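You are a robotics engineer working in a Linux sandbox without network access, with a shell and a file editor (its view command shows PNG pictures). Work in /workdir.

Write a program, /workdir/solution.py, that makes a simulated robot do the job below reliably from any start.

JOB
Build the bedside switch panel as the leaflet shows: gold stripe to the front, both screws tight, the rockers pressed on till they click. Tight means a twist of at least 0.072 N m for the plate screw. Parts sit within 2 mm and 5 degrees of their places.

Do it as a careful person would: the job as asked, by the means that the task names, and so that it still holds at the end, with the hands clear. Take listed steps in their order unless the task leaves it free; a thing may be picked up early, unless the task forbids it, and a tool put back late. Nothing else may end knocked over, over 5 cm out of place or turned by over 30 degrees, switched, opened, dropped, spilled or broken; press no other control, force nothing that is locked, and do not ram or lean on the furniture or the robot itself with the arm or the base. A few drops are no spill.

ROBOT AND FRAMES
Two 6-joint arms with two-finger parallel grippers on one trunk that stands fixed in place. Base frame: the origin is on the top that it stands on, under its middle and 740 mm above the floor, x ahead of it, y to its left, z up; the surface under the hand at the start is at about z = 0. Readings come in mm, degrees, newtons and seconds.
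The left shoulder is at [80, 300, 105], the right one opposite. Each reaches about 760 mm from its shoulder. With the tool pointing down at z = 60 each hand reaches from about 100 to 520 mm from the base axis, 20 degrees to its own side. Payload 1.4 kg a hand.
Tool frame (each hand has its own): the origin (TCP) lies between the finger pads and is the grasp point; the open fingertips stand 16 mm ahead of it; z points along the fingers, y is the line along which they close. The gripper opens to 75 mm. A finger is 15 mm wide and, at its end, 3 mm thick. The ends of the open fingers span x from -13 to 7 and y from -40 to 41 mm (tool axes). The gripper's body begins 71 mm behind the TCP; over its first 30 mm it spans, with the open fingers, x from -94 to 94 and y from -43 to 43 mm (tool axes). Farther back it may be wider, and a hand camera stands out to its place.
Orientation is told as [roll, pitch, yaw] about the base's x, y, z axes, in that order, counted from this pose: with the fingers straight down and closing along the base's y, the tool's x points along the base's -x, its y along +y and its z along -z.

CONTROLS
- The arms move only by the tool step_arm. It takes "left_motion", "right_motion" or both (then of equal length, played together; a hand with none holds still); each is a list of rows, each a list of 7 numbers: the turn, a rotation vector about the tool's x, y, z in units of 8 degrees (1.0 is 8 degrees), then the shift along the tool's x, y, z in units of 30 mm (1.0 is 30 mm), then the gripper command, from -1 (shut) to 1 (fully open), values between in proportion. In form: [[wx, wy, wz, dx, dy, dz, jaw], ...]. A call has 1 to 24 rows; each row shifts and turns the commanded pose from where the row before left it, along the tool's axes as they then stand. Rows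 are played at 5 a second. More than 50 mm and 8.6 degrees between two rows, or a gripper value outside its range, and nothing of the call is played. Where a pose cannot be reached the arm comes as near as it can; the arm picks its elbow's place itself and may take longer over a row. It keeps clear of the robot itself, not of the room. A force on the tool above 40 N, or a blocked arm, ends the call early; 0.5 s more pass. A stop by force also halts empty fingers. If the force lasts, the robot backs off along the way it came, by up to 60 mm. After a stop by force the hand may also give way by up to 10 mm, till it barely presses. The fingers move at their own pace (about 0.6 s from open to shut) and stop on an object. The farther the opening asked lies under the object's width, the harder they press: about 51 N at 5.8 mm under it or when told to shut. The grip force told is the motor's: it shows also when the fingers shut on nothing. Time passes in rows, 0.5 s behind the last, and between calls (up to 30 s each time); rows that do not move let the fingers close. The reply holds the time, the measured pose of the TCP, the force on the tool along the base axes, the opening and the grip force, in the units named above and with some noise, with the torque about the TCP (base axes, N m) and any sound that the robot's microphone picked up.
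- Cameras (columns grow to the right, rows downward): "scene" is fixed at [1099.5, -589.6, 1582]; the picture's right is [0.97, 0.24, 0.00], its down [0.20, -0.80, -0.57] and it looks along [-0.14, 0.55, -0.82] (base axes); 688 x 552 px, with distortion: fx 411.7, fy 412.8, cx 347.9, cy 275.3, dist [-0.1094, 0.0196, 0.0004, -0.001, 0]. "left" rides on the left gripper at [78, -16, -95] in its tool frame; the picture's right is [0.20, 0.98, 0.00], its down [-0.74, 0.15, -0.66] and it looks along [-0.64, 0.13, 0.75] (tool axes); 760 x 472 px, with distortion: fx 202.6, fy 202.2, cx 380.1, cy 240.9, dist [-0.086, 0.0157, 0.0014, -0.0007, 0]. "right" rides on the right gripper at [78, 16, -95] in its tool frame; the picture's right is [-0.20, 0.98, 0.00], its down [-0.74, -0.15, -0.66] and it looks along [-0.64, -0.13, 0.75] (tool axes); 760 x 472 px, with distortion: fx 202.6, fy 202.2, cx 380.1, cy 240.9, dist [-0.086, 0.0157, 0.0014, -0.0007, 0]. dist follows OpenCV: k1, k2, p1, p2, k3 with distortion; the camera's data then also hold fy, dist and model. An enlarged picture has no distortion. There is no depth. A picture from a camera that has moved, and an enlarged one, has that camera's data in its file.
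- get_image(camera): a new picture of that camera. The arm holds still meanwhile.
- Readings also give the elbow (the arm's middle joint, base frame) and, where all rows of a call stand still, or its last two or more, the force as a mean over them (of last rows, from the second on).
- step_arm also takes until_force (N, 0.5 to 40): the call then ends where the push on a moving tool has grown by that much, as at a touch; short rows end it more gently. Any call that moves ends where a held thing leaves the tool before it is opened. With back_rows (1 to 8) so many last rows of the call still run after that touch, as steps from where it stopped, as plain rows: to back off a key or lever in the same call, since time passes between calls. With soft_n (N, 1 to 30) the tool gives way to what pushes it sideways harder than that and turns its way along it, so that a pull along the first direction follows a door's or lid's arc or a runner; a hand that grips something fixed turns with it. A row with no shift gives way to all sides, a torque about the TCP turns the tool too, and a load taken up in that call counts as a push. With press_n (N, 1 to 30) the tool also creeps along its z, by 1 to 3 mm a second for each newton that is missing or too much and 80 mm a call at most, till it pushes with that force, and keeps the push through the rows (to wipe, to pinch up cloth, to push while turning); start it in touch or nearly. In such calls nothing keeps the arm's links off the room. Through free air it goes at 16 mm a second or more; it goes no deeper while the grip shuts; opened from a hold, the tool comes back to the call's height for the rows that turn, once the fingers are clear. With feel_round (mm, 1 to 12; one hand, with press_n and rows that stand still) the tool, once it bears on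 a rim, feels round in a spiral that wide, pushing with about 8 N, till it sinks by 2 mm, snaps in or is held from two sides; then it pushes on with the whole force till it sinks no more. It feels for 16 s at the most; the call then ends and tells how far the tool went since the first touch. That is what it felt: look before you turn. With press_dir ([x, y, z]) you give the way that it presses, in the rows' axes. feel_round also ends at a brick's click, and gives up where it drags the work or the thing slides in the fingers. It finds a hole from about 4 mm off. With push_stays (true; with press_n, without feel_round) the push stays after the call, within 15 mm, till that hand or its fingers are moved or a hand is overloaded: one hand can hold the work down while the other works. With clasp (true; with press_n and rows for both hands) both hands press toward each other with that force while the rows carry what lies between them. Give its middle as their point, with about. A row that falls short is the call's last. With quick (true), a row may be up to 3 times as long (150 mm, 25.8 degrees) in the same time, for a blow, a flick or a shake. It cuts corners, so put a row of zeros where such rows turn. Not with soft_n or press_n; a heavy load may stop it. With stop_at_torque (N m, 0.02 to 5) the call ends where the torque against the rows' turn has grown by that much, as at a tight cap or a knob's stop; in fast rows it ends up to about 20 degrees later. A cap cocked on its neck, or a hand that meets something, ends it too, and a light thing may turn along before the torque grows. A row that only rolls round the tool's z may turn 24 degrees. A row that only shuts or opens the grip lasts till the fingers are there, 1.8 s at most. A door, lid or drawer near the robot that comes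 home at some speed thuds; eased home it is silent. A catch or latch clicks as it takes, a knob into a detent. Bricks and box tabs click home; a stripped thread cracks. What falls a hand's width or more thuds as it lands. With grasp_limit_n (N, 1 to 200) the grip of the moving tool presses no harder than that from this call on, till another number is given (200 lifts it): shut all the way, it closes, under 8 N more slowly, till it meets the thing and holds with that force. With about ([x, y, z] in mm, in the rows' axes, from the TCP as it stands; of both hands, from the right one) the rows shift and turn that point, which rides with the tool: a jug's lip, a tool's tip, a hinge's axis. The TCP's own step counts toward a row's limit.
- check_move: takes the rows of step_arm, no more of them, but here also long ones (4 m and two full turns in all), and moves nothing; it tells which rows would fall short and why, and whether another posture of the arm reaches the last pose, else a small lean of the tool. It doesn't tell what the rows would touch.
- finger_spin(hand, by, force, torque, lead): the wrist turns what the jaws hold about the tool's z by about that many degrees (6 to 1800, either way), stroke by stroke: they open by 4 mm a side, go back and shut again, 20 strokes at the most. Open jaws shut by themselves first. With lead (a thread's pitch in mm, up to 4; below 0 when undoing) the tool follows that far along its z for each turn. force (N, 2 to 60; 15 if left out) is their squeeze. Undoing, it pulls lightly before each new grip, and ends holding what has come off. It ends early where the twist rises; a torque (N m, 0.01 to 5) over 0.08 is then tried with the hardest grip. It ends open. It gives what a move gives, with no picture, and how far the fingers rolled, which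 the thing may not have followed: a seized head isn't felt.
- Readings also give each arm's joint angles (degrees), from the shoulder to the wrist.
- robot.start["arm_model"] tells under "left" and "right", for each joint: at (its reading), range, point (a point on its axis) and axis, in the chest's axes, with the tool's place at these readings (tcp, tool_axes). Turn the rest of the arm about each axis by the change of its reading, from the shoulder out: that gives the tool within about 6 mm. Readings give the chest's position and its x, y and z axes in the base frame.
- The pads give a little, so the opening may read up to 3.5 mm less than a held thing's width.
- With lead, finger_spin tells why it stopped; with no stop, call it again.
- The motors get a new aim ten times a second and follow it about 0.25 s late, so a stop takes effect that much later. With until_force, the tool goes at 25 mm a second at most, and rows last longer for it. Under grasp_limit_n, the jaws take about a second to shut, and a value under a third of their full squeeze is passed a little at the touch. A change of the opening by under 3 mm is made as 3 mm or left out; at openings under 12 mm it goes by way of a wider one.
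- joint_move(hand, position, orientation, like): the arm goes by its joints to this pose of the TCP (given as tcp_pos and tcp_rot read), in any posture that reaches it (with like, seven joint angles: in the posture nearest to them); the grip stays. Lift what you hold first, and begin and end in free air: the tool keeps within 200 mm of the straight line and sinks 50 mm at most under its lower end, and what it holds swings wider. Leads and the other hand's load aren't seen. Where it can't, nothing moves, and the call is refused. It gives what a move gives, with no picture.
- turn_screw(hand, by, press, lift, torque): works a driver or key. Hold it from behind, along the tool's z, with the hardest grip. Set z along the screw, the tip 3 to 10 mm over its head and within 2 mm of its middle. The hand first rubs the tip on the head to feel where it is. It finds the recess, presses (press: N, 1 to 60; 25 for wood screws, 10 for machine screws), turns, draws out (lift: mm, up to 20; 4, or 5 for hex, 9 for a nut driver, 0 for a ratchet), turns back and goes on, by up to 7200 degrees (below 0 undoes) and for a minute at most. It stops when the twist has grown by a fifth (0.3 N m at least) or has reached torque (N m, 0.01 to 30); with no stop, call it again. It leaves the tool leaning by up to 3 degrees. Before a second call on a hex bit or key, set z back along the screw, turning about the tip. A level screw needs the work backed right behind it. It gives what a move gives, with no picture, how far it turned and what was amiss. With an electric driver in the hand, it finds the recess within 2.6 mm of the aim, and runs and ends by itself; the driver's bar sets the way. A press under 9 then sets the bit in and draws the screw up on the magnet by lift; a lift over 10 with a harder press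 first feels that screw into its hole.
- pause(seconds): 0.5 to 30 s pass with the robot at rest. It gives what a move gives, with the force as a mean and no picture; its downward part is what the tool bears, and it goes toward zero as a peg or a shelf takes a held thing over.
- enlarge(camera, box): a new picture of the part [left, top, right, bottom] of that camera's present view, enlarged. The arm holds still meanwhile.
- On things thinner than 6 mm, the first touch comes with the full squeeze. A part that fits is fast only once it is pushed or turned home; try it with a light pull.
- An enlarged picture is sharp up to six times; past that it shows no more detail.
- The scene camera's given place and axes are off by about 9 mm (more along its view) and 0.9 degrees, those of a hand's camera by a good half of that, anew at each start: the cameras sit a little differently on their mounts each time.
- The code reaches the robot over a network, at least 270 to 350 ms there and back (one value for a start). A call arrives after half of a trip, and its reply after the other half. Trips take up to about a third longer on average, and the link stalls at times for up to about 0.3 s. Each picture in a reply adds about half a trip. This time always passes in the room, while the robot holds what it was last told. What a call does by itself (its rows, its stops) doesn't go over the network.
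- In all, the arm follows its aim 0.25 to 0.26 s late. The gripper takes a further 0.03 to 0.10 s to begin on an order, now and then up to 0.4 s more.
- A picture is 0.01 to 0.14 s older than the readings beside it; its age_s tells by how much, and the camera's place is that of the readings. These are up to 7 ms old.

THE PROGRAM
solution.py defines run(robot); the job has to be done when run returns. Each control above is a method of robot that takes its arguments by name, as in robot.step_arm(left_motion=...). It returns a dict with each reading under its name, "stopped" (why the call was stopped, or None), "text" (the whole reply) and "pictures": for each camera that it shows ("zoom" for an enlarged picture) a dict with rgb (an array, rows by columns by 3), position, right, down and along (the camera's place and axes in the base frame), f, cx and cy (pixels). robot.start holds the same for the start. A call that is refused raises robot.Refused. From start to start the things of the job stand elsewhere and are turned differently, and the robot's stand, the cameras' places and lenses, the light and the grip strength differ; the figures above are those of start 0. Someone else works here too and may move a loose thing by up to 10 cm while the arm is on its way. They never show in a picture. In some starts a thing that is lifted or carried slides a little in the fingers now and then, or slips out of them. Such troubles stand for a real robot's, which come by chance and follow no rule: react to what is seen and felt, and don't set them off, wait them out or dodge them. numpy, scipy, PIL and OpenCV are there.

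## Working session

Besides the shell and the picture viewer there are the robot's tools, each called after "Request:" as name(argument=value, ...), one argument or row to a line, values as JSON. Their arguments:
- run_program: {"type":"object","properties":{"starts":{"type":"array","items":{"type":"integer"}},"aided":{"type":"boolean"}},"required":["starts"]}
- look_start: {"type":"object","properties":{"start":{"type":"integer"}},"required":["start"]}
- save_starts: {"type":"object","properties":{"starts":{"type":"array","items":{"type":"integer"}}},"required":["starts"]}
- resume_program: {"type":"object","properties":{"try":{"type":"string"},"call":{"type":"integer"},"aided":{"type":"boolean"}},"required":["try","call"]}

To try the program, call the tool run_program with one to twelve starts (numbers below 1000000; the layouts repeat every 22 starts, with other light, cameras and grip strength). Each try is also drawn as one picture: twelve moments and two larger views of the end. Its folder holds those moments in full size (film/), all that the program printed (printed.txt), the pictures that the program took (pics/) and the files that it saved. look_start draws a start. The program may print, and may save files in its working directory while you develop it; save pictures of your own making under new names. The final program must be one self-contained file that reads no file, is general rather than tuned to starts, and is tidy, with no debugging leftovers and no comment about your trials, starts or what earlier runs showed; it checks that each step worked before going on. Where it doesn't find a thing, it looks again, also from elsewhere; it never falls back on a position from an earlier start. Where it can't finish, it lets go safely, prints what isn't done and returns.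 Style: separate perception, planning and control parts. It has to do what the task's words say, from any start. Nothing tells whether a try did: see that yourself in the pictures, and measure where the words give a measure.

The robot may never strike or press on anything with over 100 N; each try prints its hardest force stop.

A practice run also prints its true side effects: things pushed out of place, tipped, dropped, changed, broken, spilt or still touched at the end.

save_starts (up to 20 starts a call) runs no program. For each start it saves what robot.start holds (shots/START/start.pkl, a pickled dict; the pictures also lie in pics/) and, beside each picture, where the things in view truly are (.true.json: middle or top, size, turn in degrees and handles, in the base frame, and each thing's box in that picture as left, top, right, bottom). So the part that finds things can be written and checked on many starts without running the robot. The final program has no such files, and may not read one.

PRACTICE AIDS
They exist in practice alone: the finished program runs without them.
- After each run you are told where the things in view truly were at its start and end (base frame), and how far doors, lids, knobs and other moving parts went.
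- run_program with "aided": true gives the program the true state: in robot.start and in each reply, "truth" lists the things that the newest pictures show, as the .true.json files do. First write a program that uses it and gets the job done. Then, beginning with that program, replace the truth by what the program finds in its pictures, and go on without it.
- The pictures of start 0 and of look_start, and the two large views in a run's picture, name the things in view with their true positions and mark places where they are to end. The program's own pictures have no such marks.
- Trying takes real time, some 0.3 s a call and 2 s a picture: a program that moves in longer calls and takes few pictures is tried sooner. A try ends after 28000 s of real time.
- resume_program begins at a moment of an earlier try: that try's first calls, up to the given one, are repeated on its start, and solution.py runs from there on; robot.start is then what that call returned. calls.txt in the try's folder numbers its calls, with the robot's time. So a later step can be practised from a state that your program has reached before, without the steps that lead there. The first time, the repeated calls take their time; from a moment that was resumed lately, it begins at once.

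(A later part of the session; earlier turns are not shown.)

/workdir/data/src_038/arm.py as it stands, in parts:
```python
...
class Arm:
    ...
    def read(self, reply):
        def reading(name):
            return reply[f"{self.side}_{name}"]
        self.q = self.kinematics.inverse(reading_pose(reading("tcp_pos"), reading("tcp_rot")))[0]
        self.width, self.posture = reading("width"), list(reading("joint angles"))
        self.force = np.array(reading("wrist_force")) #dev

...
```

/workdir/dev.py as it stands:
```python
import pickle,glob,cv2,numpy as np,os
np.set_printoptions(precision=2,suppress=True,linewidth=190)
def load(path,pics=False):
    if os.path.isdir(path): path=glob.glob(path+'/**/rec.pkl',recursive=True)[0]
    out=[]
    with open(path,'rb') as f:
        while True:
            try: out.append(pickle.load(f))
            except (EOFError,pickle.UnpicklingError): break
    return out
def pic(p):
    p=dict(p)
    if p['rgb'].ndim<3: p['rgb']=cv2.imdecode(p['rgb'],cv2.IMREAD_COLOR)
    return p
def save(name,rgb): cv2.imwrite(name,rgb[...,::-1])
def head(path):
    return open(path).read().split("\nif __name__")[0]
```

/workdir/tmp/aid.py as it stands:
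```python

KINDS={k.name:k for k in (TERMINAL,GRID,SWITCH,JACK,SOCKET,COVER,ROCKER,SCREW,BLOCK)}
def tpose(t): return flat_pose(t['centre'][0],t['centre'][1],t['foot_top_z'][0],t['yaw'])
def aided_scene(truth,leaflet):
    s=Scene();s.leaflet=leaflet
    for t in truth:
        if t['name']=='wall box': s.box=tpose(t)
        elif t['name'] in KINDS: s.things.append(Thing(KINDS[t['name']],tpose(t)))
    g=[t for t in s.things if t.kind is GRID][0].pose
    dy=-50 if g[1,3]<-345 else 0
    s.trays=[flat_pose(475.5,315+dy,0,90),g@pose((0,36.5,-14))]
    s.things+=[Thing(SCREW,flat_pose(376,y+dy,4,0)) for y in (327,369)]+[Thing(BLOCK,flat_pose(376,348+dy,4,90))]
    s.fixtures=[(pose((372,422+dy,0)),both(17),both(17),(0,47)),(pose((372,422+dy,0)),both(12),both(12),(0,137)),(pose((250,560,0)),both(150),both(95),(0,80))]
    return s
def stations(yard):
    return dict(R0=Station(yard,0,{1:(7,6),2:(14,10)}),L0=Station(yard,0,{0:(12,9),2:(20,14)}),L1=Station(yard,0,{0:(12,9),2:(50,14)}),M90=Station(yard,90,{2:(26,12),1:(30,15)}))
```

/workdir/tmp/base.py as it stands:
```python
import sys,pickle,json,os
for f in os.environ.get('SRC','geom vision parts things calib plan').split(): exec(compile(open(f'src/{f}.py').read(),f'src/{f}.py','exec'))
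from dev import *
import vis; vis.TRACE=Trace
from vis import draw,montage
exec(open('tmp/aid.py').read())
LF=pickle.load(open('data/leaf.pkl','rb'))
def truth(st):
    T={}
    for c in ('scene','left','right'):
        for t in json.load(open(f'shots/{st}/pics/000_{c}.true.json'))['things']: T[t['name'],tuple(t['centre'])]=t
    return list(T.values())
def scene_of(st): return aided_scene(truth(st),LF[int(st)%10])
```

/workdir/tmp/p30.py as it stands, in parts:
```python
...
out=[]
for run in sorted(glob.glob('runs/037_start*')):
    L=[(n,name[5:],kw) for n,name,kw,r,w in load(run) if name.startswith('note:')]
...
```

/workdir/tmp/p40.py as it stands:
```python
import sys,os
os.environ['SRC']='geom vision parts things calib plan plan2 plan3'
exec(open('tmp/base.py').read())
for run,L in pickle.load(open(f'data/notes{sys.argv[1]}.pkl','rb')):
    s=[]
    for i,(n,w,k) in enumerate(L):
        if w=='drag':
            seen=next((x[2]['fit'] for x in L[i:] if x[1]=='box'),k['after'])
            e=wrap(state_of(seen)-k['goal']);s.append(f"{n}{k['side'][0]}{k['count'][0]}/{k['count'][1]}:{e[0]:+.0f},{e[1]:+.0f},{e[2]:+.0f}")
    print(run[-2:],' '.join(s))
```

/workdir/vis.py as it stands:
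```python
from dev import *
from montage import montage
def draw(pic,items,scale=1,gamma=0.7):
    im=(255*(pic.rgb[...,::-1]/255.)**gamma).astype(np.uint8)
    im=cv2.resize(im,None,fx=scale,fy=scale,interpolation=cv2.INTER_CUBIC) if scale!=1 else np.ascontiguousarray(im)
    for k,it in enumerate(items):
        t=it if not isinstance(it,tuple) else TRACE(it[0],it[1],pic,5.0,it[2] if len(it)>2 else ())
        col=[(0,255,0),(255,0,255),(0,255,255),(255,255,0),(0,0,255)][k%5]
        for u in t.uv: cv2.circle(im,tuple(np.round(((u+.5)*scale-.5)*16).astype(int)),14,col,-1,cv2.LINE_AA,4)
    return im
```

Request:
run_program(
  starts=[113,115,121,130,123,122,118,110,111,127,128,131],
)

```text
start 113: the program ran to its end; ended at 2400 s after 1044 calls; force stops 0; side effects: none; picture: runs/038_start113/film.png
truly, at the start (base frame, mm): wall box middle [487.0, -8.0, 24.0], turned 146.0 degrees; grid frame middle [504.0, -301.0, 17.0], turned 92.0 degrees; switch module middle [563.0, 211.0, 19.0], turned 90.0 degrees; switch module middle [585.0, 489.0, 15.0], turned -64.0 degrees; cover plate middle [392.0, -304.0, 18.0], turned 92.0 degrees; switch module middle [563.0, 315.0, 19.0], turned 90.0 degrees; switch module middle [563.0, 367.0, 19.0], turned 90.0 degrees; switch module middle [563.0, 419.0, 19.0], turned 90.0 degrees; terminal block middle [569.0, -299.0, 14.0], turned 92.0 degrees; telephone jack module middle [400.0, 207.0, 17.0], turned 90.0 degrees; socket module middle [400.0, 270.0, 17.0], turned 90.0 degrees; switch rocker middle [467.0, 221.0, 10.0], turned 72.0 degrees; switch rocker middle [487.0, 419.0, 10.0], turned 90.0 degrees; switch rocker middle [487.0, 263.0, 10.0], turned 90.0 degrees; switch rocker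 middle [473.0, 306.0, 10.0], turned -84.0 degrees; switch rocker middle [487.0, 367.0, 10.0], turned 90.0 degrees
truly, at the end (base frame, mm): wall box middle [481.0, 95.0, 24.0], turned -4.0 degrees; switch module middle [395.0, 101.0, 44.0], turned -4.0 degrees; switch module middle [494.0, 93.0, 44.0], turned -4.0 degrees; cover plate middle [482.0, 94.0, 51.0], turned -4.0 degrees; switch module middle [419.0, 98.0, 44.0], turned 176.0 degrees; switch module middle [444.0, 97.0, 44.0], turned 176.0 degrees; switch module middle [469.0, 95.0, 44.0], turned 176.0 degrees; telephone jack module middle [519.0, 91.0, 42.0], turned -4.0 degrees; socket module middle [556.0, 88.0, 42.0], turned -4.0 degrees; switch rocker middle [494.0, 93.0, 61.0], turned 176.0 degrees; switch rocker middle [395.0, 101.0, 61.0], turned -4.0 degrees; switch rocker middle [469.0, 95.0, 61.0], turned -4.0 degrees; switch rocker middle [444.0, 97.0, 61.0], turned -4.0 degrees; switch rocker middle [419.0, 98.0, 61.0], turned 176.0 degrees; plate screw middle [361.0, 103.0, 46.0], turned 151.0 degrees; plate screw middle [601.0, 86.0, 46.0], turned 52.0 degrees
te110 gr142 199 switch module: the switch module is not where it was
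sw241 sw277 sw324 sw360 sw401 te427 so453 co527 sc687 sc881 sw915 sw945 sw976 sw1006 sw1040 The panel is built.

start 115: the program ran to its end; ended at 2453 s after 1098 calls; force stops 0; side effects: none; picture: runs/038_start115/film.png
truly, at the start (base frame, mm): wall box middle [498.0, 24.0, 24.0], turned -7.0 degrees; grid frame middle [517.0, -328.0, 17.0], turned 90.0 degrees; switch module middle [563.0, 211.0, 19.0], turned 90.0 degrees; switch module middle [480.0, 484.0, 15.0], turned 176.0 degrees; cover plate middle [405.0, -328.0, 18.0], turned 90.0 degrees; switch module middle [538.0, 488.0, 15.0], turned 52.0 degrees; switch module middle [578.0, 306.0, 19.0], turned -137.0 degrees; switch module middle [563.0, 419.0, 19.0], turned 90.0 degrees; terminal block middle [582.0, -328.0, 14.0], turned 90.0 degrees; telephone jack module middle [400.0, 207.0, 17.0], turned 90.0 degrees; socket module middle [400.0, 270.0, 17.0], turned 90.0 degrees; switch rocker middle [487.0, 211.0, 10.0], turned 90.0 degrees; switch rocker middle [487.0, 419.0, 10.0], turned 90.0 degrees; switch rocker middle [487.0, 263.0, 10.0], turned 90.0 degrees; switch rocker middle [487.0, 315.0, 10.0], turned 90.0 degrees; switch rocker middle [487.0, 367.0, 10.0], turned 90.0 degrees
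truly, at the end (base frame, mm): wall box middle [460.0, 96.0, 24.0], turned 2.0 degrees; grid frame middle [461.0, 95.0, 43.0], turned 2.0 degrees; switch module middle [374.0, 92.0, 44.0], turned 2.0 degrees; switch module middle [449.0, 95.0, 44.0], turned -178.0 degrees; cover plate middle [462.0, 96.0, 51.0], turned 2.0 degrees; switch module middle [474.0, 96.0, 44.0], turned 2.0 degrees; switch module middle [399.0, 93.0, 44.0], turned -178.0 degrees; switch module middle [424.0, 94.0, 44.0], turned -178.0 degrees; telephone jack module middle [499.0, 97.0, 42.0], turned 2.0 degrees; socket module middle [536.0, 98.0, 42.0], turned 2.0 degrees; switch rocker middle [474.0, 96.0, 61.0], turned -177.0 degrees; switch rocker middle [374.0, 92.0, 61.0], turned -178.0 degrees; switch rocker middle [449.0, 95.0, 61.0], turned 2.0 degrees; switch rocker middle [424.0, 94.0, 61.0], turned 1.0 degrees; switch rocker middle [399.0, 93.0, 61.0], turned 2.0 degrees; plate screw middle [580.0, 100.0, 46.0], turned 81.0 degrees
te104 gr130 sw200 sw242 sw276 sw297 sw322 te348 so422 co499 sc665 sc941 sw972 976 switch rocker: the switch rocker is not where it was
sw1015 sw1041 sw1066 sw1094 The panel is built.

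start 121: the program ran to its end; ended at 2493 s after 1083 calls; force stops 0; side effects: none; picture: runs/038_start121/film.png
truly, at the start (base frame, mm): wall box middle [492.0, 5.0, 24.0], turned 91.0 degrees; grid frame middle [513.0, -298.0, 17.0], turned 87.0 degrees; switch module middle [563.0, 211.0, 19.0], turned 90.0 degrees; switch module middle [563.0, 263.0, 19.0], turned 90.0 degrees; cover plate middle [401.0, -292.0, 18.0], turned 87.0 degrees; switch module middle [563.0, 315.0, 19.0], turned 90.0 degrees; switch module middle [469.0, 483.0, 15.0], turned -20.0 degrees; switch module middle [591.0, 482.0, 15.0], turned 110.0 degrees; terminal block middle [578.0, -301.0, 14.0], turned 87.0 degrees; telephone jack module middle [400.0, 207.0, 17.0], turned 90.0 degrees; socket module middle [400.0, 270.0, 17.0], turned 90.0 degrees; switch rocker middle [487.0, 211.0, 10.0], turned 90.0 degrees; switch rocker middle [487.0, 419.0, 10.0], turned 90.0 degrees; switch rocker middle [487.0, 263.0, 10.0], turned 90.0 degrees; switch rocker middle [487.0, 315.0, 10.0], turned 90.0 degrees; switch rocker middle [487.0, 367.0, 10.0], turned 90.0 degrees
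truly, at the end (base frame, mm): wall box middle [481.0, 96.0, 24.0], turned -2.0 degrees; grid frame middle [481.0, 96.0, 43.0], turned -2.0 degrees; switch module middle [394.0, 99.0, 44.0], turned -2.0 degrees; switch module middle [419.0, 98.0, 44.0], turned 178.0 degrees; cover plate middle [480.0, 96.0, 51.0], turned -2.0 degrees; switch module middle [444.0, 97.0, 44.0], turned 178.0 degrees; switch module middle [494.0, 95.0, 44.0], turned -2.0 degrees; switch module middle [469.0, 96.0, 44.0], turned 178.0 degrees; telephone jack module middle [519.0, 94.0, 42.0], turned -2.0 degrees; socket module middle [556.0, 93.0, 42.0], turned -2.0 degrees; switch rocker middle [494.0, 95.0, 61.0], turned 178.0 degrees; switch rocker middle [394.0, 99.0, 61.0], turned 179.0 degrees; switch rocker middle [469.0, 96.0, 61.0], turned -1.0 degrees; switch rocker middle [444.0, 97.0, 61.0], turned 179.0 degrees; switch rocker middle [419.0, 98.0, 61.0], turned 179.0 degrees; plate screw middle [361.0, 101.0, 46.0], turned 171.0 degrees
146 terminal block: the terminal block does not go in
te203 gr234 sw308 sw342 sw376 sw417 sw447 te473 so497 co570 sc726 sc908 sw945 sw974 sw998 sw1030 sw1058 The panel is built.

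start 130: the program ran to its end; ended at 2272 s after 1004 calls; force stops 0; side effects: none; picture: runs/038_start130/film.png
truly, at the start (base frame, mm): wall box middle [482.0, -12.0, 24.0], turned -46.0 degrees; grid frame middle [511.0, -343.0, 17.0], turned 86.0 degrees; switch module middle [563.0, 211.0, 19.0], turned 90.0 degrees; switch module middle [563.0, 263.0, 19.0], turned 90.0 degrees; cover plate middle [399.0, -334.0, 18.0], turned 86.0 degrees; switch module middle [563.0, 315.0, 19.0], turned 90.0 degrees; switch module middle [563.0, 367.0, 19.0], turned 90.0 degrees; switch module middle [563.0, 419.0, 19.0], turned 90.0 degrees; terminal block middle [576.0, -348.0, 14.0], turned 86.0 degrees; telephone jack module middle [400.0, 207.0, 17.0], turned 90.0 degrees; socket module middle [400.0, 270.0, 17.0], turned 90.0 degrees; switch rocker middle [487.0, 211.0, 10.0], turned 90.0 degrees; switch rocker middle [487.0, 419.0, 10.0], turned 90.0 degrees; switch rocker middle [471.0, 257.0, 10.0], turned 179.0 degrees; switch rocker middle [487.0, 315.0, 10.0], turned 90.0 degrees; switch rocker middle [487.0, 367.0, 10.0], turned 90.0 degrees
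truly, at the end (base frame, mm): wall box middle [462.0, 102.0, 24.0], turned 3.0 degrees; switch module middle [375.0, 96.0, 44.0], turned 3.0 degrees; switch module middle [400.0, 98.0, 44.0], turned -177.0 degrees; cover plate middle [461.0, 101.0, 51.0], turned 3.0 degrees; switch module middle [425.0, 99.0, 44.0], turned -177.0 degrees; switch module middle [450.0, 100.0, 44.0], turned -177.0 degrees; switch module middle [475.0, 102.0, 44.0], turned -177.0 degrees; telephone jack module middle [500.0, 103.0, 42.0], turned 3.0 degrees; socket module middle [537.0, 104.0, 42.0], turned 3.0 degrees; switch rocker middle [475.0, 102.0, 61.0], turned -177.0 degrees; switch rocker middle [375.0, 96.0, 61.0], turned -177.0 degrees; switch rocker middle [450.0, 100.0, 61.0], turned -177.0 degrees; switch rocker middle [425.0, 99.0, 61.0], turned -177.0 degrees; switch rocker middle [400.0, 98.0, 61.0], turned 2.0 degrees; plate screw middle [342.0, 95.0, 46.0], turned -170.0 degrees; plate screw middle [582.0, 108.0, 46.0], turned 15.0 degrees
te97 gr123 sw208 sw249 sw285 sw319 sw360 te386 so426 co500 sc662 sc837 sw867 871 switch rocker: the switch rocker is not where it was
sw913 sw940 sw968 sw1000 The panel is built.

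start 123: the program ran to its end; ended at 2665 s after 1191 calls; force stops 1, the hardest at 40 N; side effects: none; picture: runs/038_start123/film.png
truly, at the start (base frame, mm): wall box middle [478.0, -42.0, 24.0], turned 161.0 degrees; grid frame middle [518.0, -301.0, 17.0], turned 90.0 degrees; switch module middle [563.0, 211.0, 19.0], turned 90.0 degrees; switch module middle [563.0, 263.0, 19.0], turned 90.0 degrees; cover plate middle [406.0, -302.0, 18.0], turned 90.0 degrees; switch module middle [563.0, 315.0, 19.0], turned 90.0 degrees; switch module middle [563.0, 367.0, 19.0], turned 90.0 degrees; switch module middle [563.0, 419.0, 19.0], turned 90.0 degrees; terminal block middle [583.0, -301.0, 14.0], turned 90.0 degrees; telephone jack module middle [400.0, 207.0, 17.0], turned 90.0 degrees; socket module middle [400.0, 270.0, 17.0], turned 90.0 degrees; switch rocker middle [487.0, 211.0, 10.0], turned 90.0 degrees; switch rocker middle [487.0, 419.0, 10.0], turned 90.0 degrees; switch rocker middle [487.0, 263.0, 10.0], turned 90.0 degrees; switch rocker middle [487.0, 315.0, 10.0], turned 90.0 degrees; switch rocker middle [487.0, 367.0, 10.0], turned 90.0 degrees
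truly, at the end (base frame, mm): wall box middle [477.0, 102.0, 24.0], turned -4.0 degrees; switch module middle [390.0, 108.0, 44.0], turned -4.0 degrees; switch module middle [415.0, 106.0, 44.0], turned 176.0 degrees; cover plate middle [476.0, 102.0, 51.0], turned -4.0 degrees; switch module middle [440.0, 104.0, 44.0], turned 176.0 degrees; switch module middle [465.0, 102.0, 44.0], turned 176.0 degrees; switch module middle [490.0, 100.0, 44.0], turned 176.0 degrees; telephone jack module middle [514.0, 99.0, 42.0], turned -4.0 degrees; socket module middle [551.0, 96.0, 42.0], turned -4.0 degrees; switch rocker middle [490.0, 100.0, 61.0], turned -4.0 degrees; switch rocker middle [390.0, 108.0, 61.0], turned -4.0 degrees; switch rocker middle [465.0, 102.0, 61.0], turned 176.0 degrees; switch rocker middle [440.0, 104.0, 61.0], turned -4.0 degrees; switch rocker middle [415.0, 106.0, 61.0], turned -4.0 degrees; plate screw middle [357.0, 110.0, 46.0], turned -167.0 degrees; plate screw middle [596.0, 93.0, 46.0], turned 40.0 degrees
te110 gr136 sw207 sw254 sw299 sw353 sw387 te411 so447 co525 sc708 sc990 sw1059 sw1090 sw1118 sw1163 sw1187 The panel is built.

start 122: the program ran to its end; ended at 2427 s after 1071 calls; force stops 1, the hardest at 40 N; side effects: none; picture: runs/038_start122/film.png
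truly, at the start (base frame, mm): wall box middle [511.0, 18.0, 24.0], turned 96.0 degrees; grid frame middle [519.0, -303.0, 17.0], turned 81.0 degrees; switch module middle [563.0, 211.0, 19.0], turned 90.0 degrees; switch module middle [563.0, 263.0, 19.0], turned 90.0 degrees; cover plate middle [408.0, -286.0, 18.0], turned 81.0 degrees; switch module middle [508.0, 477.0, 15.0], turned 51.0 degrees; switch module middle [563.0, 367.0, 19.0], turned 90.0 degrees; switch module middle [604.0, 488.0, 15.0], turned -14.0 degrees; terminal block middle [583.0, -313.0, 14.0], turned 81.0 degrees; telephone jack module middle [400.0, 207.0, 17.0], turned 90.0 degrees; socket module middle [400.0, 270.0, 17.0], turned 90.0 degrees; switch rocker middle [487.0, 211.0, 10.0], turned 90.0 degrees; switch rocker middle [487.0, 419.0, 10.0], turned 90.0 degrees; switch rocker middle [487.0, 263.0, 10.0], turned 90.0 degrees; switch rocker middle [487.0, 315.0, 10.0], turned 90.0 degrees; switch rocker middle [498.0, 363.0, 10.0], turned 114.0 degrees
truly, at the end (base frame, mm): wall box middle [470.0, 92.0, 24.0], turned -4.0 degrees; grid frame middle [470.0, 92.0, 43.0], turned -4.0 degrees; switch module middle [383.0, 99.0, 44.0], turned -4.0 degrees; switch module middle [408.0, 97.0, 44.0], turned 176.0 degrees; cover plate middle [469.0, 92.0, 51.0], turned -4.0 degrees; switch module middle [458.0, 93.0, 44.0], turned -4.0 degrees; switch module middle [433.0, 95.0, 44.0], turned 176.0 degrees; switch module middle [483.0, 91.0, 44.0], turned -4.0 degrees; telephone jack module middle [507.0, 89.0, 42.0], turned -4.0 degrees; socket module middle [545.0, 86.0, 42.0], turned -4.0 degrees; switch rocker middle [483.0, 91.0, 61.0], turned 176.0 degrees; switch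 rocker middle [383.0, 99.0, 61.0], turned 176.0 degrees; switch rocker middle [458.0, 93.0, 61.0], turned 176.0 degrees; switch rocker middle [433.0, 95.0, 61.0], turned 176.0 degrees; switch rocker middle [408.0, 97.0, 61.0], turned 176.0 degrees; plate screw middle [590.0, 83.0, 46.0], turned 104.0 degrees
te102 gr134 sw219 sw256 sw292 sw316 sw357 te383 so421 co499 686 screw: the screw does not come tight
sc738 sc931 sw958 sw983 sw1016 sw1043 sw1067 The panel is built.

start 118: the program ran to its end; ended at 2598 s after 1130 calls; force stops 0; side effects: none; picture: runs/038_start118/film.png
truly, at the start (base frame, mm): wall box middle [498.0, -27.0, 24.0], turned -7.0 degrees; grid frame middle [508.0, -298.0, 17.0], turned 95.0 degrees; switch module middle [563.0, 211.0, 19.0], turned 90.0 degrees; switch module middle [563.0, 263.0, 19.0], turned 90.0 degrees; cover plate middle [396.0, -307.0, 18.0], turned 95.0 degrees; switch module middle [563.0, 315.0, 19.0], turned 90.0 degrees; switch module middle [528.0, 482.0, 15.0], turned -87.0 degrees; switch module middle [581.0, 380.0, 19.0], turned 91.0 degrees; terminal block middle [572.0, -292.0, 14.0], turned 95.0 degrees; telephone jack module middle [400.0, 207.0, 17.0], turned 90.0 degrees; socket module middle [400.0, 270.0, 17.0], turned 90.0 degrees; switch rocker middle [487.0, 211.0, 10.0], turned 90.0 degrees; switch rocker middle [487.0, 419.0, 10.0], turned 90.0 degrees; switch rocker middle [487.0, 263.0, 10.0], turned 90.0 degrees; switch rocker middle [487.0, 315.0, 10.0], turned 90.0 degrees; switch rocker middle [487.0, 367.0, 10.0], turned 90.0 degrees
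truly, at the end (base frame, mm): wall box middle [448.0, 100.0, 24.0], turned 2.0 degrees; switch module middle [361.0, 96.0, 44.0], turned 3.0 degrees; switch module middle [386.0, 97.0, 44.0], turned -177.0 degrees; cover plate middle [449.0, 100.0, 51.0], turned 3.0 degrees; switch module middle [411.0, 99.0, 44.0], turned -177.0 degrees; switch module middle [461.0, 100.0, 44.0], turned 3.0 degrees; switch module middle [436.0, 99.0, 44.0], turned -177.0 degrees; telephone jack module middle [486.0, 101.0, 42.0], turned 3.0 degrees; socket module middle [523.0, 103.0, 42.0], turned 3.0 degrees; switch rocker middle [461.0, 100.0, 61.0], turned -177.0 degrees; switch rocker middle [361.0, 96.0, 61.0], turned -177.0 degrees; switch rocker middle [436.0, 99.0, 61.0], turned 3.0 degrees; switch rocker middle [411.0, 99.0, 61.0], turned 2.0 degrees; switch rocker middle [386.0, 97.0, 61.0], turned -177.0 degrees; plate screw middle [328.0, 95.0, 46.0], turned -168.0 degrees; plate screw middle [568.0, 105.0, 46.0], turned -165.0 degrees
te92 gr120 sw191 sw225 sw261 sw300 sw342 te370 so394 co471 sc657 sc955 sw986 sw1011 sw1040 sw1068 sw1106 The panel is built.

start 110: the program ran to its end; ended at 2793 s after 1271 calls; force stops 1, the hardest at 40 N; side effects: none; picture: runs/038_start110/film.png
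truly, at the start (base frame, mm): wall box middle [473.0, -3.0, 24.0], turned -49.0 degrees; grid frame middle [519.0, -310.0, 17.0], turned 91.0 degrees; switch module middle [563.0, 211.0, 19.0], turned 90.0 degrees; switch module middle [563.0, 263.0, 19.0], turned 90.0 degrees; cover plate middle [407.0, -312.0, 18.0], turned 91.0 degrees; switch module middle [478.0, 486.0, 15.0], turned -157.0 degrees; switch module middle [563.0, 367.0, 19.0], turned 90.0 degrees; switch module middle [563.0, 419.0, 19.0], turned 90.0 degrees; terminal block middle [584.0, -309.0, 14.0], turned 91.0 degrees; telephone jack module middle [400.0, 207.0, 17.0], turned 90.0 degrees; socket module middle [400.0, 270.0, 17.0], turned 90.0 degrees; switch rocker middle [487.0, 211.0, 10.0], turned 90.0 degrees; switch rocker middle [487.0, 419.0, 10.0], turned 90.0 degrees; switch rocker middle [487.0, 263.0, 10.0], turned 90.0 degrees; switch rocker middle [487.0, 315.0, 10.0], turned 90.0 degrees; switch rocker middle [487.0, 367.0, 10.0], turned 90.0 degrees
truly, at the end (base frame, mm): wall box middle [481.0, 104.0, 24.0], turned 4.0 degrees; switch module middle [394.0, 98.0, 44.0], turned 4.0 degrees; switch module middle [419.0, 99.0, 44.0], turned 4.0 degrees; cover plate middle [480.0, 103.0, 51.0], turned 4.0 degrees; switch module middle [494.0, 105.0, 44.0], turned -176.0 degrees; switch module middle [444.0, 101.0, 44.0], turned -176.0 degrees; switch module middle [469.0, 103.0, 44.0], turned -176.0 degrees; telephone jack module middle [518.0, 106.0, 42.0], turned 4.0 degrees; socket module middle [556.0, 109.0, 42.0], turned 4.0 degrees; switch rocker middle [494.0, 105.0, 61.0], turned 4.0 degrees; switch rocker middle [394.0, 98.0, 61.0], turned -175.0 degrees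; switch rocker middle [469.0, 103.0, 61.0], turned 5.0 degrees; switch rocker middle [444.0, 101.0, 61.0], turned 5.0 degrees; switch rocker middle [419.0, 99.0, 61.0], turned 5.0 degrees; plate screw middle [361.0, 96.0, 46.0], turned 176.0 degrees; plate screw middle [600.0, 112.0, 46.0], turned 41.0 degrees
te74 gr98 sw179 sw213 sw252 sw289 sw317 te341 so391 506 cover plate: the cover plate is not in the hand
co544 sc699 sc1104 sw1139 sw1165 sw1194 sw1218 sw1246 The panel is built.

start 111: the program ran to its end; ended at 2646 s after 1161 calls; force stops 0; side effects: none; picture: runs/038_start111/film.png
truly, at the start (base frame, mm): wall box middle [504.0, 17.0, 24.0], turned 52.0 degrees; grid frame middle [515.0, -316.0, 17.0], turned 90.0 degrees; switch module middle [563.0, 211.0, 19.0], turned 90.0 degrees; switch module middle [563.0, 263.0, 19.0], turned 90.0 degrees; cover plate middle [403.0, -316.0, 18.0], turned 90.0 degrees; switch module middle [563.0, 315.0, 19.0], turned 90.0 degrees; switch module middle [581.0, 418.0, 19.0], turned -30.0 degrees; switch module middle [469.0, 481.0, 15.0], turned -89.0 degrees; terminal block middle [580.0, -316.0, 14.0], turned 90.0 degrees; telephone jack module middle [400.0, 207.0, 17.0], turned 90.0 degrees; socket module middle [400.0, 270.0, 17.0], turned 90.0 degrees; switch rocker middle [487.0, 211.0, 10.0], turned 90.0 degrees; switch rocker middle [487.0, 419.0, 10.0], turned 90.0 degrees; switch rocker middle [487.0, 263.0, 10.0], turned 90.0 degrees; switch rocker middle [471.0, 308.0, 10.0], turned 59.0 degrees; switch rocker middle [487.0, 367.0, 10.0], turned 90.0 degrees
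truly, at the end (base frame, mm): wall box middle [491.0, 106.0, 24.0], turned -6.0 degrees; switch module middle [405.0, 114.0, 44.0], turned -6.0 degrees; switch module middle [430.0, 111.0, 44.0], turned 174.0 degrees; cover plate middle [491.0, 105.0, 51.0], turned -6.0 degrees; switch module middle [454.0, 108.0, 44.0], turned 174.0 degrees; switch module middle [479.0, 106.0, 44.0], turned -6.0 degrees; switch module middle [504.0, 103.0, 44.0], turned -6.0 degrees; telephone jack module middle [528.0, 101.0, 42.0], turned -6.0 degrees; socket module middle [566.0, 97.0, 42.0], turned -6.0 degrees; switch rocker middle [504.0, 103.0, 61.0], turned 174.0 degrees; switch rocker middle [405.0, 114.0, 61.0], turned 174.0 degrees; switch rocker middle [479.0, 106.0, 61.0], turned -6.0 degrees; switch rocker middle [454.0, 108.0, 61.0], turned -6.0 degrees; switch rocker middle [430.0, 111.0, 61.0], turned 174.0 degrees; plate screw middle [371.0, 118.0, 46.0], turned -163.0 degrees; plate screw middle [610.0, 93.0, 46.0], turned 42.0 degrees
te102 gr127 sw200 220 switch module: the switch module is not where it was
sw286 sw322 sw356 sw392 te418 so442 co528 sc686 sc1016 sw1046 sw1075 sw1104 sw1130 sw1157 The panel is built.

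start 127: the program ran to its end; ended at 2518 s after 1114 calls; force stops 0; side effects: none; picture: runs/038_start127/film.png
truly, at the start (base frame, mm): wall box middle [510.0, -17.0, 24.0], turned 18.0 degrees; grid frame middle [521.0, -339.0, 17.0], turned 87.0 degrees; switch module middle [563.0, 161.0, 19.0], turned 90.0 degrees; switch module middle [563.0, 213.0, 19.0], turned 90.0 degrees; cover plate middle [409.0, -333.0, 18.0], turned 87.0 degrees; switch module middle [563.0, 265.0, 19.0], turned 90.0 degrees; switch module middle [563.0, 317.0, 19.0], turned 90.0 degrees; switch module middle [523.0, 435.0, 15.0], turned 93.0 degrees; terminal block middle [586.0, -342.0, 14.0], turned 87.0 degrees; telephone jack module middle [400.0, 157.0, 17.0], turned 90.0 degrees; socket module middle [400.0, 220.0, 17.0], turned 90.0 degrees; switch rocker middle [487.0, 161.0, 10.0], turned 90.0 degrees; switch rocker middle [487.0, 369.0, 10.0], turned 90.0 degrees; switch rocker middle [487.0, 213.0, 10.0], turned 90.0 degrees; switch rocker middle [487.0, 265.0, 10.0], turned 90.0 degrees; switch rocker middle [487.0, 317.0, 10.0], turned 90.0 degrees
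truly, at the end (base frame, mm): wall box middle [472.0, 50.0, 24.0], turned -3.0 degrees; grid frame middle [473.0, 50.0, 43.0], turned -3.0 degrees; switch module middle [386.0, 56.0, 44.0], turned -3.0 degrees; switch module middle [411.0, 54.0, 44.0], turned 177.0 degrees; cover plate middle [471.0, 51.0, 51.0], turned -3.0 degrees; switch module middle [436.0, 53.0, 44.0], turned 177.0 degrees; switch module middle [460.0, 51.0, 44.0], turned -3.0 degrees; switch module middle [485.0, 50.0, 44.0], turned -3.0 degrees; telephone jack module middle [510.0, 48.0, 42.0], turned -3.0 degrees; socket module middle [547.0, 47.0, 42.0], turned -3.0 degrees; switch rocker middle [485.0, 50.0, 61.0], turned -3.0 degrees; switch rocker middle [386.0, 56.0, 61.0], turned 177.0 degrees; switch rocker middle [460.0, 51.0, 61.0], turned -3.0 degrees; switch rocker middle [436.0, 53.0, 61.0], turned 177.0 degrees; switch rocker middle [411.0, 54.0, 61.0], turned 177.0 degrees; plate screw middle [592.0, 43.0, 46.0], turned 78.0 degrees
te140 gr166 sw240 sw281 sw329 sw359 sw384 te412 so439 co510 sc705 sc946 sw992 sw1023 sw1053 sw1084 sw1110 The panel is built.

start 128: the program ran to its end; ended at 2462 s after 1095 calls; force stops 0; side effects: none; picture: runs/038_start128/film.png
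truly, at the start (base frame, mm): wall box middle [487.0, 13.0, 24.0], turned 47.0 degrees; grid frame middle [511.0, -316.0, 17.0], turned 84.0 degrees; switch module middle [608.0, 485.0, 15.0], turned -72.0 degrees; switch module middle [552.0, 213.0, 19.0], turned -5.0 degrees; cover plate middle [399.0, -306.0, 18.0], turned 84.0 degrees; switch module middle [555.0, 282.0, 19.0], turned -71.0 degrees; switch module middle [563.0, 367.0, 19.0], turned 90.0 degrees; switch module middle [509.0, 489.0, 15.0], turned -74.0 degrees; terminal block middle [576.0, -323.0, 14.0], turned 84.0 degrees; telephone jack module middle [400.0, 207.0, 17.0], turned 90.0 degrees; socket module middle [400.0, 270.0, 17.0], turned 90.0 degrees; switch rocker middle [487.0, 211.0, 10.0], turned 90.0 degrees; switch rocker middle [487.0, 419.0, 10.0], turned 90.0 degrees; switch rocker middle [487.0, 263.0, 10.0], turned 90.0 degrees; switch rocker middle [477.0, 313.0, 10.0], turned 73.0 degrees; switch rocker middle [487.0, 367.0, 10.0], turned 90.0 degrees
truly, at the end (base frame, mm): wall box middle [488.0, 88.0, 24.0], turned 3.0 degrees; switch module middle [476.0, 88.0, 44.0], turned 3.0 degrees; switch module middle [401.0, 83.0, 44.0], turned 3.0 degrees; cover plate middle [487.0, 89.0, 51.0], turned 3.0 degrees; switch module middle [426.0, 85.0, 44.0], turned -177.0 degrees; switch module middle [451.0, 86.0, 44.0], turned 3.0 degrees; switch module middle [501.0, 90.0, 44.0], turned -176.0 degrees; telephone jack module middle [526.0, 91.0, 42.0], turned 3.0 degrees; socket module middle [563.0, 93.0, 42.0], turned 3.0 degrees; switch rocker middle [501.0, 90.0, 61.0], turned 4.0 degrees; switch rocker middle [401.0, 83.0, 61.0], turned -176.0 degrees; switch rocker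 middle [476.0, 88.0, 61.0], turned 4.0 degrees; switch rocker middle [451.0, 86.0, 61.0], turned 4.0 degrees; switch rocker middle [426.0, 85.0, 61.0], turned -176.0 degrees; plate screw middle [368.0, 81.0, 46.0], turned 144.0 degrees; plate screw middle [607.0, 95.0, 46.0], turned 53.0 degrees
te88 gr127 sw272 sw296 sw337 sw378 sw404 te430 so460 co536 sc692 sc959 sw991 sw1019 sw1043 sw1067 sw1091 The panel is built.

start 131: the program ran to its end; ended at 2362 s after 1049 calls; force stops 1, the hardest at 40 N; side effects: none; picture: runs/038_start131/film.png
truly, at the start (base frame, mm): wall box middle [453.0, 3.0, 24.0], turned -65.0 degrees; grid frame middle [507.0, -342.0, 17.0], turned 94.0 degrees; switch module middle [573.0, 218.0, 19.0], turned 85.0 degrees; switch module middle [563.0, 263.0, 19.0], turned 90.0 degrees; cover plate middle [396.0, -350.0, 18.0], turned 94.0 degrees; switch module middle [563.0, 315.0, 19.0], turned 90.0 degrees; switch module middle [553.0, 412.0, 19.0], turned -113.0 degrees; terminal block middle [572.0, -337.0, 14.0], turned 94.0 degrees; telephone jack module middle [400.0, 207.0, 17.0], turned 90.0 degrees; socket module middle [400.0, 270.0, 17.0], turned 90.0 degrees; switch rocker middle [487.0, 211.0, 10.0], turned 90.0 degrees; switch rocker middle [487.0, 419.0, 10.0], turned 90.0 degrees; switch rocker middle [487.0, 263.0, 10.0], turned 90.0 degrees; switch rocker middle [487.0, 315.0, 10.0], turned 90.0 degrees; switch rocker middle [487.0, 367.0, 10.0], turned 90.0 degrees; plate screw middle [375.0, 372.0, 17.0], turned 90.0 degrees
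truly, at the end (base frame, mm): wall box middle [468.0, 85.0, 24.0], turned -5.0 degrees; switch module middle [382.0, 92.0, 44.0], turned -5.0 degrees; switch module middle [407.0, 90.0, 44.0], turned 175.0 degrees; cover plate middle [469.0, 85.0, 51.0], turned -5.0 degrees; switch module middle [432.0, 87.0, 44.0], turned 175.0 degrees; switch module middle [457.0, 85.0, 44.0], turned 175.0 degrees; switch module middle [482.0, 84.0, 44.0], turned 175.0 degrees; telephone jack module middle [506.0, 81.0, 42.0], turned -5.0 degrees; socket module middle [543.0, 78.0, 42.0], turned -5.0 degrees; switch rocker middle [482.0, 84.0, 61.0], turned 175.0 degrees; switch rocker middle [382.0, 92.0, 61.0], turned 175.0 degrees; switch rocker middle [457.0, 85.0, 61.0], turned -5.0 degrees; switch rocker middle [432.0, 87.0, 61.0], turned 175.0 degrees; switch rocker middle [407.0, 90.0, 61.0], turned -6.0 degrees; plate screw middle [588.0, 74.0, 46.0], turned 79.0 degrees; plate screw middle [348.0, 95.0, 46.0], turned 88.0 degrees
te93 gr115 172 switch module: the switch module is not where it was
sw210 sw253 sw289 sw315 sw354 te382 so430 co502 sc668 sc897 sw925 sw958 sw989 sw1019 sw1045 The panel is built.
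```

```bash
cd /workdir; cp solution.py data/solution_038_dev.py; sed -i 's/037_start/038_start/;s/notes37/notes38/' tmp/p30.py; sed -i 's/notes37/notes38/' tmp/p3[1-9].py tmp/p40.py; ./py tmp/p30.py; cat tmp/p35.py; ./py tmp/p35.py | cut -c1-260
```

```text
import sys,os,glob
os.environ['SRC']='geom vision parts things calib plan plan2 plan3'
exec(open('tmp/base.py').read())
f=lambda v:' '.join(f'{x:.1f}' for x in v)
for run,L in pickle.load(open(sys.argv[1] if len(sys.argv)>1 else 'data/notes38.pkl','rb')):
    if '034' in run: continue
    k=0;st=[];mis=0;ck=[]
    def flush():
        global st,mis,ck
        if st: print('     strokes',len(st),'mis',mis,'turns',f"{st[-1]['turns']:.1f}",'lag',' '.join(f"{-s['lag']:.1f}" for s in st[:2]),'..',' '.join(f"{-s['lag']:.1f}/{s['torque']:.0f}/{s['turned']:.0f}" for s in st[-5:]),'seen',f(ck[-3:]))
        st=[];mis=0;ck=[]
    for i,(n,name,kw) in enumerate(L):
        if name=='spin': flush();k=0;print(run[9:],n,'spin',kw['lean'],kw['first'],kw['sweep'],kw['give'])
        if name=='insert' and 'screw' in kw['kind']:
            k+=1
            if k<5 or kw['short']==0: print('    ',n,kw['short'],' > '.join(f(v) for v in kw['log']))
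        if name=='stroke': st.append(kw)
        if name=='misgrip' and 'wanted' not in kw: mis+=1
        if name=='check' and 'screw' in kw['kind']: ck.append(kw['fit'][2,3]-kw['guess'][2,3])
    flush()
start110 565 spin 0 70 170 -5
     585 0 1.2 0.4 21.2 > -0.1 0.7 14.8 > -0.2 0.7 11.1 > 0.2 0.1 11.2 > -0.6 -1.2 3.6
     strokes 15 mis 0 turns 6.2 lag 0.9 1.0 .. 0.8/6/170 1.0/5/170 1.3/7/169 -0.0/-10/5 -0.0/-10/4 seen 0.7 0.5 0.4
start110 752 spin 0 60 170 -5
     772 0 0.1 0.0 22.3 > -1.0 0.4 17.1 > -1.6 0.1 5.5
     strokes 27 mis 0 turns 8.2 lag 1.3 1.3 .. -0.0/-14/3 -0.0/-12/56 1.6/15/169 -0.0/-18/5 1.4/11/169 seen 0.5 0.7 2.2
start111 550 spin 0 70 170 -5
     570 -1 -0.7 1.3 23.4 > -0.5 0.8 21.2 > 0.0 0.7 -1.1 > -1.1 2.2 20.5
     577 -1 -0.2 1.8 22.0 > 0.6 1.1 20.2 > 0.0 0.2 -0.3 > 0.2 2.0 20.1
     583 0 -0.1 0.1 23.7 > 0.3 0.6 16.2 > -0.4 1.1 3.0
     strokes 14 mis 0 turns 6.3 lag 0.8 1.0 .. 1.2/4/169 0.9/4/170 0.7/1/170 1.8/16/169 -0.0/-17/50 seen -0.0 -1.2 -1.1
start111 871 spin 0 70 170 -5
     889 -1 -0.6 1.2 22.2 > -0.4 0.3 21.9 > 0.1 0.9 -1.4 > -0.6 2.1 20.7
     899 0 -0.1 0.5 22.9 > -0.1 -0.4 15.0 > 0.1 1.0 3.4
     strokes 14 mis 0 turns 6.2 lag 1.0 0.9 .. 1.2/7/169 1.2/4/169 1.1/2/169 2.0/19/169 -0.0/-11/36 seen 1.4 0.8 0.7
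start113 549 spin 0 70 170 -5
     571 0 -0.1 -0.6 21.6 > -1.5 1.6 14.2 > -0.3 1.5 3.7
     strokes 14 mis 0 turns 6.1 lag 0.9 1.3 .. 1.2/6/170 1.5/7/169 1.5/6/170 1.8/11/169 -0.0/-16/7 seen -1.7 -2.8 0.6
start113 743 spin 5 20 170 -5
     763 0 -1.0 0.7 22.3 > 0.4 0.7 17.2 > -1.4 0.4 4.7
     strokes 15 mis 0 turns 6.7 lag 0.6 0.9 .. 1.2/5/170 1.0/5/170 -0.0/-7/167 2.2/25/169 -0.0/-12/32 seen 1.1 0.4 -0.2
start115 521 spin 10 30 170 -5
     542 0 -0.5 -0.4 23.8 > 0.4 0.5 14.6 > -1.0 0.1 6.0
     strokes 14 mis 0 turns 6.3 lag 1.4 0.4 .. 1.0/5/170 1.1/4/170 0.8/1/170 1.6/14/169 -0.0/-12/71 seen -0.6 -1.4 -1.3
start115 729 spin 5 20 170 -5
     748 0 -1.2 -0.7 22.2 > 0.0 -0.8 16.1 > -1.8 0.5 4.7
     strokes 18 mis 0 turns 7.6 lag 1.1 0.7 .. 1.3/11/170 1.3/13/170 1.5/14/169 -0.0/-12/12 -0.0/-14/16 seen -1.8 -2.1 -1.7
start118 493 spin 5 30 170 -5
     510 0 1.0 -0.7 22.9 > -0.3 1.4 15.2 > 1.4 -1.1 5.1
     strokes 15 mis 0 turns 6.7 lag 0.8 0.9 .. 0.8/0/170 0.9/1/170 0.9/4/170 1.4/16/169 -0.0/-8/50 seen 0.5 -1.1 -0.8
start118 791 spin 0 60 170 -5
     811 -1 0.2 -0.7 23.6 > 0.0 0.3 18.5 > -0.2 -0.6 1.0 > 0.8 -0.4 19.6
     816 -1 1.4 -1.0 23.2 > 0.5 -0.3 22.8 > 0.2 0.8 -1.4 > 1.5 -0.4 21.8
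     822 -1 1.0 0.3 23.9 > 0.3 -0.3 21.8 > 0.2 0.7 -1.3 > 1.5 0.8 20.6
     829 -1 1.9 0.6 23.3 > 0.7 0.6 20.2 > 0.1 0.2 -0.5 > 2.2 0.6 20.2
     835 0 -0.1 0.0 23.6 > -1.2 -0.5 16.9 > -1.8 1.0 2.9
     strokes 14 mis 0 turns 6.2 lag 1.1 1.1 .. 1.2/4/169 1.0/6/169 1.3/7/169 2.1/14/169 -0.0/-13/30 seen 1.4 -1.1 -1.1
start121 592 spin 0 70 170 -5
     614 0 -0.0 0.4 22.2 > -0.8 -0.2 15.5 > -1.1 0.1 4.4
     strokes 14 mis 0 turns 6.6 lag 0.9 0.8 .. 1.5/11/169 1.3/1/169 1.1/6/170 1.7/15/169 1.7/14/169 seen 0.9 0.1 0.8
start121 782 spin 0 60 170 -5
     800 0 -0.0 0.2 22.7 > 0.1 -0.2 17.3 > 0.1 -0.2 4.3
     strokes 14 mis 0 turns 6.6 lag 1.2 1.1 .. 1.0/2/170 1.3/4/169 1.1/3/170 2.0/14/169 1.7/10/169 seen 1.3 0.2 -0.1
start122 521 spin 0 70 170 -5
     541 0 -0.7 -1.3 22.9 > -1.3 -1.4 13.1 > 0.5 -0.7 10.9 > -0.5 0.7 4.1
     strokes 12 mis 5 turns 5.6 lag 1.6 1.1 .. 0.8/6/170 0.6/4/170 1.2/5/169 0.7/1/170 0.7/2/170 seen 9.1 8.7 8.6
start122 712 spin 0 70 170 -5
     strokes 2 mis 0 turns 6.2 lag 1.8 -0.0 .. 1.8/19/169 -0.0/-10/32 seen 0.7 1.0
start122 801 spin 0 60 170 -5
     816 0 -0.8 -0.8 22.2 > -0.5 0.8 16.4 > 0.4 1.0 4.3
     strokes 14 mis 0 turns 6.1 lag 1.1 1.4 .. 1.3/3/169 0.9/5/170 1.1/11/169 2.1/14/168 -0.0/-13/9 seen 1.5 0.5 0.6
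start123 546 spin 0 70 170 -5
     563 0 -0.8 -0.3 23.2 > 0.1 0.5 16.8 > -0.6 0.9 4.5
     strokes 15 mis 0 turns 6.3 lag 1.5 1.2 .. 1.2/7/169 1.0/3/170 1.2/6/170 2.0/18/169 -0.0/-14/19 seen 2.3 1.1 1.1
start123 776 spin 0 70 170 -5
     796 0 0.6 -1.5 22.3 > -0.1 0.9 16.3 > 0.1 -0.9 5.6
     strokes 14 mis 0 turns 6.6 lag 1.1 1.3 .. 1.3/8/170 1.4/5/169 1.2/6/170 1.9/15/169 1.8/22/169 seen 0.7 0.3 -0.6
start127 532 spin 0 70 170 -5
     553 0 -1.3 -1.5 21.7 > -1.0 -0.3 16.0 > -0.1 -0.2 4.4
     strokes 15 mis 0 turns 6.9 lag 1.3 1.1 .. 1.2/6/169 1.2/2/170 1.8/20/169 -0.0/-7/110 2.0/20/169 seen 2.1 1.3 1.0
start127 748 spin 10 20 170 -5
     769 -1 1.9 -1.1 23.8 > 2.1 -1.2 22.0 > 1.0 0.6 -1.4 > 2.5 -0.7 20.8
     775 0 -0.6 -0.5 21.4 > -0.9 0.4 14.6 > -0.4 -0.5 5.2
     strokes 15 mis 0 turns 6.8 lag 0.7 0.9 .. 0.9/6/170 0.8/8/170 1.2/4/170 1.8/18/169 -0.0/-10/66 seen 1.3 0.2 0.1
start128 558 spin 0 70 170 -5
     578 -1 -1.2 1.3 23.3 > 0.0 1.2 22.1 > 0.2 0.9 -1.4 > -0.6 2.2 20.9
     587 0 -1.5 0.6 23.7 > 0.4 -0.4 17.1 > -0.6 0.2 3.7
     strokes 14 mis 0 turns 6.3 lag 1.4 1.0 .. 1.0/6/170 1.1/8/169 0.7/2/170 1.7/11/169 -0.0/-15/50 seen 1.6 0.1 0.3
start128 780 spin 10 20 170 -5
     800 -1 -0.3 -0.1 22.4 > 1.1 0.7 18.3 > -0.9 -0.5 1.2 > -1.6 -0.3 19.5
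     808 -1 -0.6 0.4 23.4 > 0.2 0.4 22.6 > 1.1 0.6 -1.4 > 0.7 0.9 21.9
     813 0 -0.2 0.8 22.1 > 1.1 0.6 16.4 > 0.5 0.8 4.2
     strokes 15 mis 0 turns 6.9 lag 0.6 0.9 .. 0.7/5/170 0.8/6/170 0.3/-2/170 1.5/15/169 -0.0/-8/91 seen 0.7 -0.5 -0.5
start130 522 spin 10 30 170 -5
     542 0 -0.8 -1.0 21.4 > -1.2 -2.1 15.1 > -1.1 -1.4 5.9
     strokes 14 mis 0 turns 6.6 lag 0.9 0.7 .. 0.9/7/170 0.8/6/170 1.0/4/170 1.3/14/169 1.4/11/169 seen 0.6 -0.5 -0.7
start130 707 spin 0 60 170 -5
     727 0 -0.1 -0.0 23.7 > 0.4 0.1 16.9 > 0.7 0.6 3.4
     strokes 14 mis 0 turns 6.4 lag 0.9 0.9 .. 0.9/5/170 -0.0/-9/124 0.8/2/170 -0.0/-4/157 1.9/14/168 seen 1.3 1.0 -0.1
start131 524 spin 10 30 170 -5
     542 0 0.8 -0.3 22.8 > -0.1 -0.7 14.5 > -0.9 0.8 3.6
     strokes 14 mis 0 turns 6.1 lag 1.0 0.8 .. 0.8/4/170 0.7/5/170 0.9/1/170 -0.0/-11/150 -0.0/-13/17 seen 0.2 -1.3 -1.3
start131 727 spin 5 20 170 -5
     746 0 0.6 1.0 22.7 > 0.2 0.8 15.1 > -0.1 0.5 11.7 > -1.8 0.9 4.8
     strokes 18 mis 0 turns 6.8 lag 0.9 1.3 .. -0.0/-21/20 -0.0/-15/51 1.3/12/169 -0.0/-15/2 -0.0/-14/2 seen -2.6 -1.7 -3.0
```

```bash
cd /workdir; cat > tmp/k1.py <<'E'
import sys,os,glob,collections
os.environ['SRC']='geom vision parts things calib'
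exec(open('tmp/base.py').read())
for run in sorted(glob.glob('runs/'+sys.argv[1]+'_start*')):
    L=load(run);c=collections.Counter(x[1] for x in L);ev=[];last=None;zs={'left':[],'right':[]};act=None
    for n,name,kw,r,w in L:
        if name.startswith('note:'): last=(name[5:],kw.get('kind','')[-6:]) if name!='note:land' else last
        elif r.get('stopped') and 'torque' not in r['stopped']: ev.append(f"{n}:{r['stopped'][:22]}<{last}")
        if 'leant on' in r.get('text',''): ev.append(f'{n}:leant')
        for line in r.get('text','').splitlines():
            if line.startswith('heard') and 'snap' not in line: ev.append(f'{n}:{line[:40]}')
    print(run[5:],'jm',c['joint_move'],'ref',c['note:refused'],'land',c['note:land'],'misgrip',c['note:misgrip'],'; '.join(ev))
E
./py tmp/k1.py 038 | cut -c1-420
```

```text
038_start110 jm 98 ref 0 land 154 misgrip 2 39:stopped in row 4 (righ<('box', ''); 504:stopped in row 1 (righ<('sight', ' plate')
038_start111 jm 88 ref 0 land 84 misgrip 1 135:leant; 138:leant
038_start113 jm 74 ref 0 land 88 misgrip 0 80:stopped in row 6 (righ<('box', '')
038_start115 jm 83 ref 0 land 110 misgrip 0 703:stopped in row 4 (righ<('box', '')
038_start118 jm 89 ref 0 land 102 misgrip 0 
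038_start121 jm 78 ref 0 land 95 misgrip 1 
038_start122 jm 76 ref 0 land 96 misgrip 5 61:stopped in row 8 (righ<('find', ''); 638:stopped in row 4 (left<('stroke', '')
038_start123 jm 90 ref 0 land 148 misgrip 3 671:stopped in row 6 (left<('stroke', '')
038_start127 jm 89 ref 0 land 138 misgrip 0 686:stopped in row 4 (left<('check', 'screw')
038_start128 jm 84 ref 0 land 105 misgrip 0 
038_start130 jm 72 ref 0 land 85 misgrip 0 
038_start131 jm 78 ref 0 land 92 misgrip 1 471:stopped in row 1 (righ<('find', '')
```

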